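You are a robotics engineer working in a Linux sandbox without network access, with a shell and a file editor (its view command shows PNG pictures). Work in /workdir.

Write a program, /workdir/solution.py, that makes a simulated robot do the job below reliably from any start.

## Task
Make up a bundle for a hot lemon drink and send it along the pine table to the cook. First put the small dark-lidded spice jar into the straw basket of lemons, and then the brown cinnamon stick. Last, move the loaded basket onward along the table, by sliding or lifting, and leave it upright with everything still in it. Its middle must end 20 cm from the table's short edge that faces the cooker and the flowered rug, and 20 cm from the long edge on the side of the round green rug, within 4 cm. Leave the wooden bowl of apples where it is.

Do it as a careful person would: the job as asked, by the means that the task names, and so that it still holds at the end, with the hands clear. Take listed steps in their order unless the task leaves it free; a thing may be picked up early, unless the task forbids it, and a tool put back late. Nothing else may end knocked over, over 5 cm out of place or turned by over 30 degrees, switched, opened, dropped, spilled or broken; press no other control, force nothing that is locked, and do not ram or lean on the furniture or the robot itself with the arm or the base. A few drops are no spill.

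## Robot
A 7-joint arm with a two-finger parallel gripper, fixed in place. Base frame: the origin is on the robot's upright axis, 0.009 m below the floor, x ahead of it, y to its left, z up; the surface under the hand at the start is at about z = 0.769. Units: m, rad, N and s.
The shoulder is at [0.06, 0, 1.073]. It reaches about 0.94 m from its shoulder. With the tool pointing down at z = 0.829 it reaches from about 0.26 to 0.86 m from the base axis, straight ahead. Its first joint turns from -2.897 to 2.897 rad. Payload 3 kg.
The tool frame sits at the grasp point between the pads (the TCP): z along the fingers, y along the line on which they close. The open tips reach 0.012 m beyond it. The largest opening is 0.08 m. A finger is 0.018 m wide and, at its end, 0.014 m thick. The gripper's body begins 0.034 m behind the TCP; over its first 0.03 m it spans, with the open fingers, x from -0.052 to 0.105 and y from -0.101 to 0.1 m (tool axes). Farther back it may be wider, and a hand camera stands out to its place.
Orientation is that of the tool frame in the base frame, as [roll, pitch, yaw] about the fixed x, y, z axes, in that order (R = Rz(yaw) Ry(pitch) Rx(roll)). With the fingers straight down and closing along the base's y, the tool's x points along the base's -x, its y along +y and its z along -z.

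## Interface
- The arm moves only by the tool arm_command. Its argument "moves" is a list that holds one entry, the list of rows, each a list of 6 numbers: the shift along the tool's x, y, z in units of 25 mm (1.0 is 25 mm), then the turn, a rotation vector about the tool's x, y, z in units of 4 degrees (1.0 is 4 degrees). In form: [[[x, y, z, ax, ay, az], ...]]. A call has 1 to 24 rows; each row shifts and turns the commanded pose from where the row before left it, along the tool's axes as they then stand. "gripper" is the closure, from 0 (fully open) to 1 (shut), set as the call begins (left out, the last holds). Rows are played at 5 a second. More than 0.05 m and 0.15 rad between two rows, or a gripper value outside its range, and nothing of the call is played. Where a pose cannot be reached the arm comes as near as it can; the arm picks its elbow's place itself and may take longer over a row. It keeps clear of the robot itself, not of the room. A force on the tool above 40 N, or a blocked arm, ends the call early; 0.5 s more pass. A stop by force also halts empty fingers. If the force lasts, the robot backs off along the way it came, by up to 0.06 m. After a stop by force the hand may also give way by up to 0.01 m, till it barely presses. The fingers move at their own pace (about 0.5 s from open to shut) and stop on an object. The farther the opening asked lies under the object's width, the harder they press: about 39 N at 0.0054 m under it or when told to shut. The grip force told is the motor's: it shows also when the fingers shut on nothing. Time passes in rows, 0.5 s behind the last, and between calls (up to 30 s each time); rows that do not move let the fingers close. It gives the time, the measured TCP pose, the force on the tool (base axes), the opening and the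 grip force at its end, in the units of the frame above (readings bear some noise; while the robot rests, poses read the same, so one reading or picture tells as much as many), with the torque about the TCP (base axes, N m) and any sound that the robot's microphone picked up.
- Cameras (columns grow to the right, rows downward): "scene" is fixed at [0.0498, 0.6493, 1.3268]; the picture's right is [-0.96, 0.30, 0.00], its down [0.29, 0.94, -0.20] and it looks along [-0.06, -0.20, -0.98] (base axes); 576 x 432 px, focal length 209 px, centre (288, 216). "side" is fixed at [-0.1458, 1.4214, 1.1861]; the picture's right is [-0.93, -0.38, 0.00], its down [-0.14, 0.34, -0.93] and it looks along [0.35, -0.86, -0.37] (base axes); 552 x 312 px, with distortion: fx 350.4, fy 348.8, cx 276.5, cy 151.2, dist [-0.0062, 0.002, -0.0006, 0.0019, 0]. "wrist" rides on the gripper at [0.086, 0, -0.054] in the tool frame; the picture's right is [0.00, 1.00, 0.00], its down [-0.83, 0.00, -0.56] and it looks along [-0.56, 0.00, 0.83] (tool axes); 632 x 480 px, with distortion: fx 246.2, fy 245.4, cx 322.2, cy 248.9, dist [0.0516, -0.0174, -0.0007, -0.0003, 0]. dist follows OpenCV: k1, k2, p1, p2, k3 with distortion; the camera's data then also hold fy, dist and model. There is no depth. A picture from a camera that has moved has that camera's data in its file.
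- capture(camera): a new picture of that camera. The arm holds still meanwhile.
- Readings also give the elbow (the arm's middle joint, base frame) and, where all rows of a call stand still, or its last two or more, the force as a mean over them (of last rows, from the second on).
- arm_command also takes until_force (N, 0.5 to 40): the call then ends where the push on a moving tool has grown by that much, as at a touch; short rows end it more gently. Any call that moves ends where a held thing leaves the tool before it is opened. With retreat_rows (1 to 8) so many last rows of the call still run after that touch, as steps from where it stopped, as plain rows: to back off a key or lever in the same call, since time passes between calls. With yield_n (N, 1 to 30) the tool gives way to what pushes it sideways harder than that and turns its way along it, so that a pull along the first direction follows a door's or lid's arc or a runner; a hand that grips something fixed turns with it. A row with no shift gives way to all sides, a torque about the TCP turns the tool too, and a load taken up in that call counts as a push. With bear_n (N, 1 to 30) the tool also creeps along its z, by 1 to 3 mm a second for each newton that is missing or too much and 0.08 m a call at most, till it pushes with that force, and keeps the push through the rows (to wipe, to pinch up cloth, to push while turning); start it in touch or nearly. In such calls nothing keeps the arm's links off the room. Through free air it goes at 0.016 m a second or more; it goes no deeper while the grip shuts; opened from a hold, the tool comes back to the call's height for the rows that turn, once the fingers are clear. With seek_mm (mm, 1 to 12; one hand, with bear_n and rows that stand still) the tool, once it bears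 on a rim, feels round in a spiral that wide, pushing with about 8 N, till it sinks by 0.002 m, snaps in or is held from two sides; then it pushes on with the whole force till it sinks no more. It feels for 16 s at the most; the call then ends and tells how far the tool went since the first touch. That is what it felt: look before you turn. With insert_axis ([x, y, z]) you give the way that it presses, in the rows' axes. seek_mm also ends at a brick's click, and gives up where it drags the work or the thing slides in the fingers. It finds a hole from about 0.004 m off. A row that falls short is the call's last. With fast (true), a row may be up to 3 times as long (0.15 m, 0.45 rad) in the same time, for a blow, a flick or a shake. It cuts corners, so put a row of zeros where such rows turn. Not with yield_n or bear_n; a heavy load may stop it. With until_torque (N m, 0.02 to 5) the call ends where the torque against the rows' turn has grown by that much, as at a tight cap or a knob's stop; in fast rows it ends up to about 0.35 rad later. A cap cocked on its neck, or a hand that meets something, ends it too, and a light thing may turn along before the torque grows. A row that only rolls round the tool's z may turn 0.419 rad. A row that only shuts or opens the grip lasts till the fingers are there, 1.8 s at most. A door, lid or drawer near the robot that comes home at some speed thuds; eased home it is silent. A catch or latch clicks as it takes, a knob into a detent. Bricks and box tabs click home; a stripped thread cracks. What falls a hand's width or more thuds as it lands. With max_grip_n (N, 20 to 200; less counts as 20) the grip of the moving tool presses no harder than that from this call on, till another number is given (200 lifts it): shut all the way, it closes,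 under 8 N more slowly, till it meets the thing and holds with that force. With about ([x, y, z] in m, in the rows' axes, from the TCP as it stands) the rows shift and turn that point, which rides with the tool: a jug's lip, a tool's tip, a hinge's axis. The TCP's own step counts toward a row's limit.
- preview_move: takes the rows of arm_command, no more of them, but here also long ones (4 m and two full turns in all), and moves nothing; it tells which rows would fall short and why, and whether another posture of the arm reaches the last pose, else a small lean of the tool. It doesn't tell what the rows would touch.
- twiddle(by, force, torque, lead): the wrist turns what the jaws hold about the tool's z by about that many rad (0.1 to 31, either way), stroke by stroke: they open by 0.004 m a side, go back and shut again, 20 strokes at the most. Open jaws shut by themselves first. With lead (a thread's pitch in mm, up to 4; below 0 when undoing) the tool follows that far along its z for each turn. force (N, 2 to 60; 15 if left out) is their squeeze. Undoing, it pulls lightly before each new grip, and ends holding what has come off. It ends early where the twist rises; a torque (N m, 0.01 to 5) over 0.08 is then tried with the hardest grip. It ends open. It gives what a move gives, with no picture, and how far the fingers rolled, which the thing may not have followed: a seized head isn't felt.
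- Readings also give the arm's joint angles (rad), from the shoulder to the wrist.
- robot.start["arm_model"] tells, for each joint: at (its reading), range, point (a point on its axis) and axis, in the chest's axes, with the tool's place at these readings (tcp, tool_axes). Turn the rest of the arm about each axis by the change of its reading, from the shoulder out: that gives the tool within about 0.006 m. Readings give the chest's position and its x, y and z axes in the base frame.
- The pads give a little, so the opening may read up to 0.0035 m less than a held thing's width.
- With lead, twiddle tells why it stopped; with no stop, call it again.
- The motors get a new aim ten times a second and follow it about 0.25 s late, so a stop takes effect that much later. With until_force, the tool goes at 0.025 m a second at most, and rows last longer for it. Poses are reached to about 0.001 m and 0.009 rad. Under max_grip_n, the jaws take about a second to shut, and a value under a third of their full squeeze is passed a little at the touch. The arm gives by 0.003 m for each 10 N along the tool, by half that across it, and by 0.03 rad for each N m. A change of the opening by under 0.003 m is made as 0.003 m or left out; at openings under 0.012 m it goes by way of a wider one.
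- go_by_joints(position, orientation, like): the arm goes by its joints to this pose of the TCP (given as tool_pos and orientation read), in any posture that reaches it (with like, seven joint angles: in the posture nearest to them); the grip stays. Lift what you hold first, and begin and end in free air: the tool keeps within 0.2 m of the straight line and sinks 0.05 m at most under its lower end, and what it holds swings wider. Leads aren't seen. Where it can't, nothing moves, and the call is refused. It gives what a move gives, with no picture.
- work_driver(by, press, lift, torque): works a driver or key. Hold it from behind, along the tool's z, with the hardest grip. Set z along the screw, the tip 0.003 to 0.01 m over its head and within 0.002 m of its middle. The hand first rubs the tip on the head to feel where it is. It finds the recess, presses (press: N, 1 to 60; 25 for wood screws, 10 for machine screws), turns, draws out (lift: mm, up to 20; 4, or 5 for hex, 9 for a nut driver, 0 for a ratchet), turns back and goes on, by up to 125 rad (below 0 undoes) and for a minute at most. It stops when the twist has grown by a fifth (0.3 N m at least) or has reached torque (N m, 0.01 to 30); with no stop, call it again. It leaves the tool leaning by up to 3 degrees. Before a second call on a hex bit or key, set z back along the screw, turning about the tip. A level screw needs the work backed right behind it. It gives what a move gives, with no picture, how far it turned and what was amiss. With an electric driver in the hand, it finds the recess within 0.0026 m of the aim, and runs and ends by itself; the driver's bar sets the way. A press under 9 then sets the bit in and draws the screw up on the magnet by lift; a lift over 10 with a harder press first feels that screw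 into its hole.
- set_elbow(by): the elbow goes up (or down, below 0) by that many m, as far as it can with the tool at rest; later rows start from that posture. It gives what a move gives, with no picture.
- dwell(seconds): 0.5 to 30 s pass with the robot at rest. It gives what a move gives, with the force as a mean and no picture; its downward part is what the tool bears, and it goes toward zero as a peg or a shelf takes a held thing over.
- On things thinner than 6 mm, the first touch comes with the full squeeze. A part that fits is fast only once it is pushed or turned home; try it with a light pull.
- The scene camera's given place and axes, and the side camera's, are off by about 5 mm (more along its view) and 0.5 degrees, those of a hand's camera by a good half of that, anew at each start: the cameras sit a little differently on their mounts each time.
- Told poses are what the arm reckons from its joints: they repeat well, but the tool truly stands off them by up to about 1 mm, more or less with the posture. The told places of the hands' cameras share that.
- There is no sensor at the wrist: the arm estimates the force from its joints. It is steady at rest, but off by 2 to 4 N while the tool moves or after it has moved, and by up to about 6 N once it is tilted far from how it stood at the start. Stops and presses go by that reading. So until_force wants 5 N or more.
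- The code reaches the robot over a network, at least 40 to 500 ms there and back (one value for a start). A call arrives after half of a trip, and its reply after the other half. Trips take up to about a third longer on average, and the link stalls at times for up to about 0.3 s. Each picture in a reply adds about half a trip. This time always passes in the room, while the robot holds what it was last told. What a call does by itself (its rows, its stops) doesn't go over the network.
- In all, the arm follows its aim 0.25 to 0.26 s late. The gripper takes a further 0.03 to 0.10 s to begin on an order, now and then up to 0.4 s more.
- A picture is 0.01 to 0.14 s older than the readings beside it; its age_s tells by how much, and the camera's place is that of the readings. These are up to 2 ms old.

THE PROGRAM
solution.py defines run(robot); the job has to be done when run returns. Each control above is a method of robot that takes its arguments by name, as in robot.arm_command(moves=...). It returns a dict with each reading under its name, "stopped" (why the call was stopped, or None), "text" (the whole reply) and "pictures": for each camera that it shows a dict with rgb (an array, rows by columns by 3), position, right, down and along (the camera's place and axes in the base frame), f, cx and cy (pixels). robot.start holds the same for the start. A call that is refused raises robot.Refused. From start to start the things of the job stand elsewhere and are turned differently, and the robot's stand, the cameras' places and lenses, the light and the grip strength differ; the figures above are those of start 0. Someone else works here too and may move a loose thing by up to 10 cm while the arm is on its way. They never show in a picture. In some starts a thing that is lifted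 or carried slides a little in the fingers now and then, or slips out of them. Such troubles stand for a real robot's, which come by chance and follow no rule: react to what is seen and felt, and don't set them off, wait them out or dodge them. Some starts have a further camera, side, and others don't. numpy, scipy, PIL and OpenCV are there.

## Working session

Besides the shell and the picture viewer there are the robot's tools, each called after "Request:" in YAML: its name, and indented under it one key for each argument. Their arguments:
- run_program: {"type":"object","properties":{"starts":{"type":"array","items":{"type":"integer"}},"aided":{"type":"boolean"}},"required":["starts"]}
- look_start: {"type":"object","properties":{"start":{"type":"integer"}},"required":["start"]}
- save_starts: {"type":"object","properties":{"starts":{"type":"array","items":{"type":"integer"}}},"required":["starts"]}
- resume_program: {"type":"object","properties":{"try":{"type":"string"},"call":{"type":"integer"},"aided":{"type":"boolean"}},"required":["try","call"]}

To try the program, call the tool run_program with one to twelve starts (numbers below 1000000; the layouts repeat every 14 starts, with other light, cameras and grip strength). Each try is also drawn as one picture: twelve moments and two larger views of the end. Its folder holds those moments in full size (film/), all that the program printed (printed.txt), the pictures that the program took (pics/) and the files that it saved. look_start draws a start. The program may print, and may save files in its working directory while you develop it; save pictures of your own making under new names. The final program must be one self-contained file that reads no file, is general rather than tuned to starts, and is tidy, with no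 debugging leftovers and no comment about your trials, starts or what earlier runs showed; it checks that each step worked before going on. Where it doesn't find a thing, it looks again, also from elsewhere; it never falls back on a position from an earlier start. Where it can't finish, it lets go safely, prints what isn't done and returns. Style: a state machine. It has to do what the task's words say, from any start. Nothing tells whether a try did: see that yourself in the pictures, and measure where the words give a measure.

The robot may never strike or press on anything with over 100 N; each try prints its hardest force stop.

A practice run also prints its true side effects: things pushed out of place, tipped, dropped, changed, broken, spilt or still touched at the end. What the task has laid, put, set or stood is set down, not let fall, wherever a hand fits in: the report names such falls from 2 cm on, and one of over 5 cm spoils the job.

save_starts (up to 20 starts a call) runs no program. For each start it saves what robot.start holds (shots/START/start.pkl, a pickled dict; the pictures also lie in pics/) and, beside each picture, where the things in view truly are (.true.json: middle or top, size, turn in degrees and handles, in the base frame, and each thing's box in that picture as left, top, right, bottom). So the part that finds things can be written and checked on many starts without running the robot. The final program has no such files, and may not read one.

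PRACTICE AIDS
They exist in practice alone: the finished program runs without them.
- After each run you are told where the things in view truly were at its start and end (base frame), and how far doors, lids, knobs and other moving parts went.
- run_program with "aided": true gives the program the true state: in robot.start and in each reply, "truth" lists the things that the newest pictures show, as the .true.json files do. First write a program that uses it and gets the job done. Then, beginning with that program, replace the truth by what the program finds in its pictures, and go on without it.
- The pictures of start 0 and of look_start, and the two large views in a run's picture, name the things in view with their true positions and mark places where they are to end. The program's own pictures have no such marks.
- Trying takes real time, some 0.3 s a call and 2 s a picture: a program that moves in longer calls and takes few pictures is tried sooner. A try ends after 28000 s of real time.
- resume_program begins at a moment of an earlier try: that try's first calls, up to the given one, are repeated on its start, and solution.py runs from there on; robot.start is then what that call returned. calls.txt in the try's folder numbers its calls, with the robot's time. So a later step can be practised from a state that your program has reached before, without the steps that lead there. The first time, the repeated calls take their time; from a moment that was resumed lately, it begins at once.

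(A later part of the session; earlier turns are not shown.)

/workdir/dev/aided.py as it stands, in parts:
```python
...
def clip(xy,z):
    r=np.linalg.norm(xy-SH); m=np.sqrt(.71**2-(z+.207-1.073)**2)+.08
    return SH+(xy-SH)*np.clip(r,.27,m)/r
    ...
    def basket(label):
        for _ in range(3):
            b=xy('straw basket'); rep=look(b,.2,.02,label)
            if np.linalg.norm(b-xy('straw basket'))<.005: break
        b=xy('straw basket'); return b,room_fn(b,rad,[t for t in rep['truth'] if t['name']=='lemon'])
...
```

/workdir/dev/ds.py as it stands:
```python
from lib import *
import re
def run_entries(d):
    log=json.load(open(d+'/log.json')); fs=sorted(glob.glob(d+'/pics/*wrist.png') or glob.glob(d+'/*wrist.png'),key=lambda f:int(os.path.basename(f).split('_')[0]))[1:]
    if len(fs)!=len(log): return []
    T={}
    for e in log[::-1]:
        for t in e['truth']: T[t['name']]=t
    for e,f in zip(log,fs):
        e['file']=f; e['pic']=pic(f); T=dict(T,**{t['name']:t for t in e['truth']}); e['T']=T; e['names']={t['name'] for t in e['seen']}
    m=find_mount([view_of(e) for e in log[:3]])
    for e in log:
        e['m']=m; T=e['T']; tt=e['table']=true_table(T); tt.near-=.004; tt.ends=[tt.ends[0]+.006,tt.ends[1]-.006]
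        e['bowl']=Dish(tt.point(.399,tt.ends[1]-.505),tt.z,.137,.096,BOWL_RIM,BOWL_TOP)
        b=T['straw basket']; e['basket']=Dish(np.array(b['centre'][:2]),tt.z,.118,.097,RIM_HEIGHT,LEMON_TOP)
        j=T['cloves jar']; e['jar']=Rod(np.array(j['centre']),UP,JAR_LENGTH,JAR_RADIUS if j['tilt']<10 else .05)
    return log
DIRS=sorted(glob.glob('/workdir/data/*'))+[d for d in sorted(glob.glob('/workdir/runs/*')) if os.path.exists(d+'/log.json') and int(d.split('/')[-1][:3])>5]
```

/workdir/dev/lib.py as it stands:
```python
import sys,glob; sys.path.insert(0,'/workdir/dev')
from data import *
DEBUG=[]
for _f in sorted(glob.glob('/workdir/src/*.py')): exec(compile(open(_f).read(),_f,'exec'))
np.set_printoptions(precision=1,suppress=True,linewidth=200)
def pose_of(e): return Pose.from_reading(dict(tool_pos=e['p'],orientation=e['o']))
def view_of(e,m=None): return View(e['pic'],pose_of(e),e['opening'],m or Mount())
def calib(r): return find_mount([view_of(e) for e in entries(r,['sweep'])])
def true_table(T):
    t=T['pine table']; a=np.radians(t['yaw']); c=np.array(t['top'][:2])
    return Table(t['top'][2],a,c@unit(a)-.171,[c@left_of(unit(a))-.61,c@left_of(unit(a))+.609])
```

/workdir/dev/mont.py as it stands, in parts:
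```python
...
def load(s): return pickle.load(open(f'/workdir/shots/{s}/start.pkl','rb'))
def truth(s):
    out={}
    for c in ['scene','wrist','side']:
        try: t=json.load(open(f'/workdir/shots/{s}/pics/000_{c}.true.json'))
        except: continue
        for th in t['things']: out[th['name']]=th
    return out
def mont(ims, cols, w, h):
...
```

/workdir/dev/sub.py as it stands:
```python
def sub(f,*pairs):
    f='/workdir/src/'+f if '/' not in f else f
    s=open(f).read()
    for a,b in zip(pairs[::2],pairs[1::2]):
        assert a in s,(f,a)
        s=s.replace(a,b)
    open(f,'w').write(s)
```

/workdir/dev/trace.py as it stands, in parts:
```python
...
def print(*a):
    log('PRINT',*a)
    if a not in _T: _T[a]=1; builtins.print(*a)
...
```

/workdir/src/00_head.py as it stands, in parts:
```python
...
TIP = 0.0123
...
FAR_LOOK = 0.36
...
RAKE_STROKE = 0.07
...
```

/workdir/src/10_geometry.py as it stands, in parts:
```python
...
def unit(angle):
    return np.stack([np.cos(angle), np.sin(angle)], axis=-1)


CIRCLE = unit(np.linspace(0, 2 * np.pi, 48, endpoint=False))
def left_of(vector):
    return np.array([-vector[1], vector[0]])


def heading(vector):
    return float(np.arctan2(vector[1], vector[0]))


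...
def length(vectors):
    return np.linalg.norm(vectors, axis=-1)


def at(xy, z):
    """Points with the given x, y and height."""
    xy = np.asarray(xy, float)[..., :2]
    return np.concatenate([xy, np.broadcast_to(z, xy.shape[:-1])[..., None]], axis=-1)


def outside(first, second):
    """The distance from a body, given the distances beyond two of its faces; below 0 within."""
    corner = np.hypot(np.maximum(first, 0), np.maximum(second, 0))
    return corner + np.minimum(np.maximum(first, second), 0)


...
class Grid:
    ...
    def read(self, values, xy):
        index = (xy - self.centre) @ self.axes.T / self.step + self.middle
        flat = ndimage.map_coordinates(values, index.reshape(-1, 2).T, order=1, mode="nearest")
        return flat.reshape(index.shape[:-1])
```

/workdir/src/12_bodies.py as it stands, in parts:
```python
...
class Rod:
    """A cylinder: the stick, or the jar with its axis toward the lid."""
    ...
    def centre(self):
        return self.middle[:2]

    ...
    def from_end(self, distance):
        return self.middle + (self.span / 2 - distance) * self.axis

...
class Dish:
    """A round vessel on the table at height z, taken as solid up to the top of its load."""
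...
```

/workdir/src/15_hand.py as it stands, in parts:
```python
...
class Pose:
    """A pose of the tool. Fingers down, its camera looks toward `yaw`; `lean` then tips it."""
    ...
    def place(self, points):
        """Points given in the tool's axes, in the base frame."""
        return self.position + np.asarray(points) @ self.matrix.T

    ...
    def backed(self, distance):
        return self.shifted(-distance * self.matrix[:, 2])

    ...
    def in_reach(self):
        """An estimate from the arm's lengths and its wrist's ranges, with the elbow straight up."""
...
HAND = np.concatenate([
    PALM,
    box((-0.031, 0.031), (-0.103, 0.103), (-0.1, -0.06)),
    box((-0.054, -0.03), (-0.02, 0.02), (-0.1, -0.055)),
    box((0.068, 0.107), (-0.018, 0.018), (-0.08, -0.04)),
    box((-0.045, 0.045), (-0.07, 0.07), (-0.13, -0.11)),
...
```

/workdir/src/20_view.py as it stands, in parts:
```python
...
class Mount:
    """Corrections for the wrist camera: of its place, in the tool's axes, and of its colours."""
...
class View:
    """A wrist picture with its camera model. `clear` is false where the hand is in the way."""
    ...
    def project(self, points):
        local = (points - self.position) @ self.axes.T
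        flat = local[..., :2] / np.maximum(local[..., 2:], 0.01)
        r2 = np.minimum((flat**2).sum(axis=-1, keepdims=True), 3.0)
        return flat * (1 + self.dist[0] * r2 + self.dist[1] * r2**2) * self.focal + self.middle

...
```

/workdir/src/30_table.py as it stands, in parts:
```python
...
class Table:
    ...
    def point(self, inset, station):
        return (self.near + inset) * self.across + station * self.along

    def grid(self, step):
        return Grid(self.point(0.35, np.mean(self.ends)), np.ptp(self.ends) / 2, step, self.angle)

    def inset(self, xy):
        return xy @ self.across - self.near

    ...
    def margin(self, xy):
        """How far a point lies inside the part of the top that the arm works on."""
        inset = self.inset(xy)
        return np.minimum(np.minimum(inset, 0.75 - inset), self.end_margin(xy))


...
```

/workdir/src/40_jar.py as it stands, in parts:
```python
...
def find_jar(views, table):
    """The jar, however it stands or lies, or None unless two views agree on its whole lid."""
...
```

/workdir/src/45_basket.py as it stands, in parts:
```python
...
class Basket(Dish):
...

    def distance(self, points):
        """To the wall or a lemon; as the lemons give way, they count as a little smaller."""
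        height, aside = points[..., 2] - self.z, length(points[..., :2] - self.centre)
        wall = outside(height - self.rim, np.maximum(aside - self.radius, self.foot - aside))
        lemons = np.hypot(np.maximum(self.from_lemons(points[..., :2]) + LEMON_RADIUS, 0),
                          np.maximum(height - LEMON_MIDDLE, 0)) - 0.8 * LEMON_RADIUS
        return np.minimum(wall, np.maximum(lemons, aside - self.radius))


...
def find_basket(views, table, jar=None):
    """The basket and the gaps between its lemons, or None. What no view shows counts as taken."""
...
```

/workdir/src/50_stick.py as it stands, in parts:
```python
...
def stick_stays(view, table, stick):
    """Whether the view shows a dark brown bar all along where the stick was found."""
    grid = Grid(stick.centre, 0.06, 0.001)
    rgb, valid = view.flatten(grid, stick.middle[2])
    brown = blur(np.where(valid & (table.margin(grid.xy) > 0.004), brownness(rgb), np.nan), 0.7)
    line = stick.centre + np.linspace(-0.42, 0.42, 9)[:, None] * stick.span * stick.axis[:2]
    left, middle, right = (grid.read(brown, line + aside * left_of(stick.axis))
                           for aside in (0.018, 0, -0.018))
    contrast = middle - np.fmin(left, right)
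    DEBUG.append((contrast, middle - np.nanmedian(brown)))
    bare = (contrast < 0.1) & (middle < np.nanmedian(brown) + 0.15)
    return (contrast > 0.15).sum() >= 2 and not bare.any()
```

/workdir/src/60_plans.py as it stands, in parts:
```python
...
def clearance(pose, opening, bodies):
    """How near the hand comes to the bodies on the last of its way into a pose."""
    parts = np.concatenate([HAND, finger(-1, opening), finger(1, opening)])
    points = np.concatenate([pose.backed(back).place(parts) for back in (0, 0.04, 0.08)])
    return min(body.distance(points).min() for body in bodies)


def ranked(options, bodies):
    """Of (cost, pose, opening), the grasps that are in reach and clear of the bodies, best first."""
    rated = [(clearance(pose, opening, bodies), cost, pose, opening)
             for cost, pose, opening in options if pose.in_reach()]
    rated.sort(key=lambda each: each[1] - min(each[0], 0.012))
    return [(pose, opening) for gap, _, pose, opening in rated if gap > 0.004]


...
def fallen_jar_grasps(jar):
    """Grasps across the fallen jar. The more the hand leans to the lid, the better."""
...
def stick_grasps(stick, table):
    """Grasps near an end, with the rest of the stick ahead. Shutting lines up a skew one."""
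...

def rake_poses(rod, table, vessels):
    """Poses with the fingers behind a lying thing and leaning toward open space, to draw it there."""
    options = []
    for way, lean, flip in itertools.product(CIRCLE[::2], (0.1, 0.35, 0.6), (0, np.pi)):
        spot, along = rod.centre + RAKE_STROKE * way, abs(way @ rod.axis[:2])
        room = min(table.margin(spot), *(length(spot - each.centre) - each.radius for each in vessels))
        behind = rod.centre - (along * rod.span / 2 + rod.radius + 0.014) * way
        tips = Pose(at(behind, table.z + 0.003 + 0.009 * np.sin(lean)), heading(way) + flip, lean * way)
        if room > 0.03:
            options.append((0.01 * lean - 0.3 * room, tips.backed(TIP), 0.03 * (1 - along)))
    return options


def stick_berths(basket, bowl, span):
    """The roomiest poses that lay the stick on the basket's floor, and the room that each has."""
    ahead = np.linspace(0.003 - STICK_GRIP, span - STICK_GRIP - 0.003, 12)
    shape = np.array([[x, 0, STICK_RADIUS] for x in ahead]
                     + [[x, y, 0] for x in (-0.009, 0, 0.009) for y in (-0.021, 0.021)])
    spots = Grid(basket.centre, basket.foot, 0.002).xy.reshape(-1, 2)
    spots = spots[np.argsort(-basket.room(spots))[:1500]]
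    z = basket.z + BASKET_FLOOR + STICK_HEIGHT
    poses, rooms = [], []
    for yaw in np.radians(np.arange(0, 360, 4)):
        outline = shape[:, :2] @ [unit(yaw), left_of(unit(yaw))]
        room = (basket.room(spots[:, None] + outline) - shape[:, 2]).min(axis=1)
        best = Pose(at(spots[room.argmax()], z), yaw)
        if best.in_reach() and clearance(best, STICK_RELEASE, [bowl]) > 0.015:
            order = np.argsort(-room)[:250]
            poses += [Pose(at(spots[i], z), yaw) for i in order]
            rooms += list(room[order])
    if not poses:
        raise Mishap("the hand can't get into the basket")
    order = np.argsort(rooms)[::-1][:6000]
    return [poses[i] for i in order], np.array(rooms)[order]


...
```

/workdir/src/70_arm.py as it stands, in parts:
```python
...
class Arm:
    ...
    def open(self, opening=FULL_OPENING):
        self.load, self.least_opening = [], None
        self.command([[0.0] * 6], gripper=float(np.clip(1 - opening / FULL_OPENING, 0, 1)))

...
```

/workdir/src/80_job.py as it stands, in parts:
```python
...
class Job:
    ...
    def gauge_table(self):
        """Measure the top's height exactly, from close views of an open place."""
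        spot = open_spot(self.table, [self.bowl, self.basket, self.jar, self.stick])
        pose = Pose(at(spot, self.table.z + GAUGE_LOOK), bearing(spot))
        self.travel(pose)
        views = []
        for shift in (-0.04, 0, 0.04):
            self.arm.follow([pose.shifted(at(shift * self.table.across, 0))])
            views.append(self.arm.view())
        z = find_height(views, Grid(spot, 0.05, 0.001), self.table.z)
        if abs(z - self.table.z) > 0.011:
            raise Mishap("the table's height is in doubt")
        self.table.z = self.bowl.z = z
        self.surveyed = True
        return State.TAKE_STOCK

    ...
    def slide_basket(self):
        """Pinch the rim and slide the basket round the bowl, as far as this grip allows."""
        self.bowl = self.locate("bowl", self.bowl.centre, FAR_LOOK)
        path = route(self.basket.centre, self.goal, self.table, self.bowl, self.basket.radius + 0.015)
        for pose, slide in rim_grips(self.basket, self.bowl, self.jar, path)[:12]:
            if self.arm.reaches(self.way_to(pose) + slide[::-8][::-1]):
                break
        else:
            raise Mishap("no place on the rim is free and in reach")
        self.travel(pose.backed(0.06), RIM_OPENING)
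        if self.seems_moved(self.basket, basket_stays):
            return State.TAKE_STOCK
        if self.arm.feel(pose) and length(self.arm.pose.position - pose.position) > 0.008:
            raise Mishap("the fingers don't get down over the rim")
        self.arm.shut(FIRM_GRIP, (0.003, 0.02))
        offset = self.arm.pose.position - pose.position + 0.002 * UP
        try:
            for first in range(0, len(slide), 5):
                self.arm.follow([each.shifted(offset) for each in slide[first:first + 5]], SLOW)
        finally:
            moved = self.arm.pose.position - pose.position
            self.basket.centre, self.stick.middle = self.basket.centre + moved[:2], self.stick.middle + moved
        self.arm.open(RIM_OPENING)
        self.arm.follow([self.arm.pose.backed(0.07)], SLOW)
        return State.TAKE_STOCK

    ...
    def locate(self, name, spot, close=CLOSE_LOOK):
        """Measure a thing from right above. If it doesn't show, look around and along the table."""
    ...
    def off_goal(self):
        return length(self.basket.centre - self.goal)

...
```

```bash
cd /workdir && python dev/sum.py 012
```

```text
012_start1 SG.R.R.jJ>.kKkK>.B. dz [-4.0, -1.5] goal(1,-6) basket(5,-9) turn 0 bowl(0,0) clov foot 5 t0 cinn foot 5 t0 down ['0.0002', '0.0057']
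012_start3 SG.R.R.jJ>.kKkKkK>.B. dz [-3.0, -1.5] goal(-7,-6) basket(5,-9) turn -2 bowl(0,0) clov foot 5 t0 cinn foot 5 t0 down ['-0.0006', '0.0022']
012_start4 SG.R.R.jJ>.kKkKkK>.B. dz [-3.0, -1.5] goal(-1,-6) basket(2,-10) turn 1 bowl(0,0) clov foot 4 t0 cinn foot 4 t0 down ['0.0009', '0.0046']
012_start5 SG.R.R.jJ>!.jU.jJ>.kKkK!.kK!.kK!.kK!.kK!.kK!.kK!.kK!.kK!.kK!.kK!.k dz [-1.0, -1.5] goal(-4,-9) basket(233,-578) turn 0 bowl(0,0) clov foot 5 t0 cinn foot 0 t0 down ['0.0078', '0.0004']
012_start9 SG.R.R.jJ>.kK>.B. dz [-1.0, -2.0] goal(-1,-6) basket(-3,-12) turn 4 bowl(0,0) clov foot 5 t0 cinn foot 5 t0 down ['-0.0001', '0.0077']
012_start10 SG.R.R.jJjJ>.kKkKkK>!.kKkKkK>!.kK>.B. dz [-3.0, -2.5] goal(-7,-10) basket(-11,-14) turn 7 bowl(0,0) clov foot 5 t0 cinn foot 5 t0 down ['-0.0001', '0.0004']
012_start11 SG.R.jJ>.kKkKkK>.B.B. dz [1.0, -1.5] goal(-3,-6) basket(-3,-1) turn 6 bowl(0,0) clov foot 5 t0 cinn foot 5 t0 down ['-0.0007', '0.0031']
012_start12 SG.R.R.jJ>.kKkKkKkK>.B.B. dz [-3.0, -2.0] goal(-5,-1) basket(-3,-10) turn -2 bowl(0,0) clov foot 4 t0 cinn foot 2 t45 down ['-0.0005', '0.0029']
012_start13 SG.R.R.jJ>.kKkK>.B.B. dz [-2.0, -1.5] goal(0,-5) basket(-4,-6) turn -15 bowl(0,0) clov foot 5 t0 cinn foot 5 t0 down ['-0.0009', '0.0065']
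```

```bash
cd /workdir && for s in 1 3 4 10 11 12 13; do echo s$s; grep -B1 "stick_stays False" runs/012_start$s/out.txt | sed "s/('clov[^)]*), //; s/('stra[^)]*), //; s/  */ /g; s/\(\.[0-9][0-9][0-9]\)[0-9]/\1/g" | grep -v '^--' | cut -c1-150 | head -4; done; sed -n '/STATE FIND_STICK/,/STATE RECOVER/p' runs/012_start5/out.txt | grep -v "#" | cut -c1-200 | head -16
```

```text
s1
 #90 PIC 29 [('cinn', [0.164, 0.495, 0.761], 131.0, 0)]
 stick_stays False [[[ nan nan nan nan nan nan nan nan 0.519], [0.328 0.353 0.496 0.530 0.485 0.420 0.378 0.344 0.298]]] 0.0s
s3
 #91 PIC 29 [('cinn', [0.135, 0.406, 0.762], 147.0, 0)]
 stick_stays False [[[nan nan nan nan nan nan nan nan nan], [ nan 0.293 0.331 0.347 0.384 0.379 0.411 0.530 0.607]]] 0.0s
 #104 PIC 33 [('cinn', [0.135, 0.406, 0.762], 147.0, 0)]
 stick_stays False [[[nan nan nan nan nan nan nan nan nan], [ nan 0.297 0.317 0.345 0.365 0.389 0.417 0.518 0.580]]] 0.0s
s4
 #92 PIC 29 [('cinn', [0.241, 0.371, 0.762], -114.0, 0)]
 stick_stays False [[[ nan nan nan nan nan nan nan nan 0.748], [0.662 0.674 0.686 0.739 0.757 0.735 0.747 0.707 0.630]]] 0.0s
 #104 PIC 33 [('cinn', [0.241, 0.371, 0.762], -114.0, 0)]
 stick_stays False [[[ nan nan nan nan nan nan nan nan 0.725], [0.676 0.690 0.726 0.756 0.771 0.768 0.742 0.721 0.669]]] 0.0s
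s10
 #102 PIC 34 [('cinn', [0.226, 0.38, 0.771], -144.0, 0)]
 stick_stays False [[[nan nan nan nan nan nan nan nan nan], [0.616 0.662 0.644 0.639 0.636 0.643 0.657 0.649 0.632 ]]] 0.0s
 #114 PIC 38 [('cinn', [0.226, 0.38, 0.771], -144.0, 0)]
 stick_stays False [[[nan nan nan nan nan nan nan nan nan], [0.601 0.665 0.677 0.648 0.669 0.646 0.646 0.650 0.621]]] 0.0s
s11
 #77 PIC 26 [('cinn', [0.323, 0.311, 0.767], -44.0, 0)]
 stick_stays False [[[ nan nan nan nan nan nan nan nan 0.734], [0.456 0.536 0.571 0.636 0.645 0.605 0.595 0.639 0.582]]] 0.0s
 #89 PIC 30 [('cinn', [0.323, 0.311, 0.767], -44.0, 0)]
 stick_stays False [[[ nan nan nan nan nan nan nan nan 0.722], [0.439 0.552 0.608 0.609 0.640 0.616 0.599 0.608 0.587]]] 0.0s
s12
 #88 PIC 28 [('cinn', [0.527, 0.242, 0.772], 130.0, 0)]
 stick_stays False [[[ 0.140 -0.122 0.164 nan nan nan nan nan -0.037], [ 0.157 -0.024 0.077 -0.040 0.000 -0.035 -0.067 -0.054 -0.067]]] 0.0s
 #104 PIC 34 [('cinn', [0.527, 0.242, 0.772], 130.0, 0)]
 stick_stays False [[[ nan nan nan nan nan nan nan nan 0.587], [0.191 0.294 0.327 0.332 0.368 0.387 0.385 0.410 0.361]]] 0.0s
s13
 #90 PIC 29 [('cinn', [0.479, 0.375, 0.775], 129.0, 0)]
 stick_stays False [[[ nan nan nan nan nan nan nan nan 0.698], [0.336 0.417 0.494 0.497 0.481 0.445 0.450 0.436 0.404]]] 0.0s
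STATE FIND_STICK 203.8
    find_stick Rod([0.5546 0.2899 0.7565] h10 t90 L0.084) [[0.2258, 0.05324], [0.2765, 0]] 1.0s
STATE TAKE_STICK 208.2
    reaches True  0.0s
    reachable [Pose([0.5268 0.2853 0.766 ] y10 tw-67 l0), 0.036]  0.0s
    stick_stays False [[[ 0.0214  0.0574     nan     nan     nan     nan     nan     nan -0.018 ], [ 0.0544  0.1018  0.0312 -0.0741 -0.0479 -0.0457 -0.0219  0.0134  0.0594]]] 0.0s
STATE FIND_STICK 212.9
    find_stick Rod([0.6003 0.2415 0.7565] h4 t90 L0.084) [[0.2832, 0.04211], [0.3344, 0]] 1.0s
    find_stick Rod([0.6003 0.2415 0.7565] h4 t90 L0.084) [[0.268, 0.04344], [0.2894, 0.03999]] 1.1s
STATE TAKE_STICK 223.6
    reachable [None, None]  0.0s
    reachable [None, None]  0.0s
PRINT TAKE_STICK: the hand can't get at the thing.
STATE RECOVER 223.6
STATE FIND_STICK 230.7
    find_stick Rod([0.6002 0.2412 0.7565] h4 t90 L0.085) [[0.2571, 0.05272], [0.2509, 0]] 1.0s
```

```bash
cd /workdir && grep -h "find_bowl" runs/012_start5/out.txt; grep "find_basket\|find_jar" runs/012_start5/out.txt | tail -3; cat > dev/tr.py <<'E'
from ds import *
E=run_entries('/workdir/runs/012_start5'); e=E[-1]; tt=e['table']; V=[view_of(x,e['m']) for x in E[-2:]]
jar=find_jar(V,tt); b=find_basket(V,tt,jar); bowl=e['bowl']; np.set_printoptions(precision=3); print(bowl.centre,b.centre)
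st=Rod(np.array([.6003,.2415,tt.z+.006]),at(unit(.07),0),.084,.006)
for c,p,o in stick_grasps(st,tt): print(p.position,p.in_reach(),np.array([clearance(p,o,[x]) for x in(bowl,b,jar)]))
print(len(rake_poses(st,tt,[bowl,b])),len(ranked(rake_poses(st,tt,[bowl,b]),[bowl,b])))
E
python dev/tr.py
```

```text
    find_bowl Dish([0.7387 0.3493] r0.140) [0.3428] 0.2s
    find_jar Rod([0.8107 0.0998 0.8019] h0 t0 L0.085)  0.0s
    find_basket Dish([0.8132 0.0926] r0.125) [0.7164] 0.2s
    find_jar Rod([0.8107 0.0998 0.8019] h0 t0 L0.085)  0.0s
[0.743 0.355] [0.813 0.092]
[0.628 0.243 0.767] True [-0.035  0.037  0.129]
[0.627 0.243 0.767] True [-0.042  0.021  0.11 ]
[0.627 0.243 0.767] True [-0.037  0.017  0.11 ]
[0.625 0.243 0.767] False [-0.048  0.014  0.105]
[0.625 0.243 0.767] True [-0.043  0.011  0.104]
[0.572 0.24  0.767] True [0.011 0.083 0.182]
[0.574 0.24  0.767] True [0.011 0.066 0.157]
[0.574 0.24  0.767] True [-0.013  0.101  0.196]
[0.575 0.24  0.767] True [0.012 0.054 0.145]
[0.575 0.24  0.767] True [-0.031  0.101  0.198]
96 0
```

```bash
cd /workdir && python - <<'E'
import sys,re; sys.path.insert(0,'dev')
from sub import sub
s=open('src/50_stick.py').read()
a=s.index('    left, middle, right = (grid.read(brown')
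s=s[:a]+'''    contrast = grid.read(brown, line) - np.nanmedian(brown)
    DEBUG.append(contrast)
    return (contrast > 0.17).sum() >= 3 and not (contrast < 0.1).any()


'''
open('src/50_stick.py','w').write(s)
sub('12_bodies.py','''    def distance(self, points):
        height, aside = points[..., 2] - self.z, length(points[..., :2] - self.centre)
        return np.minimum(outside(height - self.rim, aside - self.radius),''','''    def radius_at(self, height):
        return self.foot + (self.radius - self.foot) * np.sqrt(np.clip(height / self.rim, 0, 1))

    def distance(self, points):
        height, aside = points[..., 2] - self.z, length(points[..., :2] - self.centre)
        return np.minimum(outside(height - self.rim, aside - self.radius_at(height)),''')
sub('45_basket.py','np.maximum(aside - self.radius, self.foot - aside))','np.maximum(aside - self.radius_at(height), self.foot - aside))')
s=open('src/60_plans.py').read()
a=s.index('def rake_poses'); b=s.index('def stick_berths')
s=s[:a]+'''def rake_poses(rod, table, vessels):
    """Poses with the fingers behind a lying thing, leaning the way that they will draw it."""
    options = []
    for way in CIRCLE[::2]:
        spot = rod.centre + RAKE_STROKE * way
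        room = min(table.margin(spot), *(each.distance(at(spot, table.z + 0.04)) for each in vessels))
        along, across = abs(way @ rod.axis[:2]), abs(way @ left_of(rod.axis)) + 1e-6
        back = along * min(rod.span / 2, (0.016 + rod.radius * along) / across) + rod.radius * across
        for lean, flip in itertools.product((0.1, 0.35, 0.6, 0.8), (0, np.pi)):
            tips = at(rod.centre - (back + 0.015) * way, table.z + 0.004 + 0.009 * np.sin(lean))
            pose = Pose(tips, heading(way) + flip, lean * way).backed(TIP)
            if room > 0.03 and pose.place(HAND)[:, 2].min() > table.z + 0.008:
                options.append((0.01 * lean - 0.3 * room, pose, 0.03 * (1 - along) ** 2))
    return options


'''+s[b:]
open('src/60_plans.py','w').write(s)
sub('80_job.py','''        self.table.z = self.bowl.z = z
''','''        self.table.z = z
        self.bowl = self.locate("bowl", self.bowl.centre, FAR_LOOK)
''','''        self.bowl = self.locate("bowl", self.bowl.centre, FAR_LOOK)
        path =''','''        if self.off_goal() > self.basket.radius:
            self.bowl = self.locate("bowl", self.bowl.centre, FAR_LOOK)
        path =''')
E
cat > dev/tr.py <<'E'
from ds import *
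E=run_entries('/workdir/runs/012_start5'); e=E[-1]; tt=e['table']; V=[view_of(x,e['m']) for x in E[-2:]]
jar=find_jar(V,tt); b=find_basket(V,tt,jar); bowl=e['bowl']; bowl.radius=.14
rng=np.random.default_rng(0); ims=[]
for kind in('stick','jar'):
    im=np.full((500,700,3),255,np.uint8); px=lambda p:(int(350-(p-(b.centre+bowl.centre)/2)@tt.along*900),int(480-tt.inset(p)*900)); n=Counter()
    for d in(b,bowl): cv2.circle(im,px(d.centre),int(d.radius*900),(0,0,0))
    while sum(n.values())<160:
        c=tt.point(rng.uniform(.15,.42),bowl.centre@tt.along+rng.uniform(-.45,.2)); r,L=(.006,.082) if kind=='stick' else (.022,.085)
        rod=Rod(at(c,tt.z+r),at(unit(rng.uniform(0,6.3)),0),L,r); pts=np.array([rod.from_end(x) for x in np.linspace(0,L,5)]); gap=min(d.distance(pts).min() for d in(b,bowl))
        if gap<r or gap>.09 or length(c-b.centre)<.11: continue
        k=0 if ranked(stick_grasps(rod,tt) if kind=='stick' else fallen_jar_grasps(rod),[bowl,b]) else 1 if ranked(rake_poses(rod,tt,[bowl,b]),[bowl,b]) else 2
        n[k]+=1; cv2.line(im,px(pts[0,:2]),px(pts[-1,:2]),[(0,170,0),(255,120,0),(0,0,255)][k],1+(k==2))
    print(kind,n); ims.append(im)
side=cv2.imread('start0/pics/000_side.png'); cv2.imwrite('tmp/a.png',np.hstack(ims))
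E
python dev/tr.py; python - <<'E'
import sys; sys.path.insert(0,'/workdir/dev')
from lib import *
import mont as M
ims=[]
for s in range(20):
    d=M.load(s); T=M.truth(s)
    if 'side' in d['pictures'] and 'teak fruit bowl' in T:
        p=d['pictures']['side']; v=View(p,Pose(np.array([0,0,5.]),0),.08,Mount()); t=T['teak fruit bowl']; D=Dish(np.array(t['centre'][:2]),t['foot_top_z'][0],.137,.096,.088,.105)
        im=cv2.resize(p['rgb'],None,fx=4,fy=4,interpolation=cv2.INTER_CUBIC)
        for h in(0,.02,.04,.06,.088):
            for q in v.project(at(D.centre+D.radius_at(h)*CIRCLE,D.z+h)): cv2.circle(im,tuple((q*4+1.5).astype(int)),1,(0,0,255),-1)
        x,y=(v.project(np.array(t['centre']))*4).astype(int); ims.append((s,im[max(y-200,0):y+200,max(x-300,0):x+300]))
cv2.imwrite('/workdir/tmp/b.png',mont(ims[:2],2,500,330)[...,::-1])
E
```

```text
stick Counter({0: 88, 2: 52, 1: 20})
jar Counter({0: 87, 1: 38, 2: 35})
```

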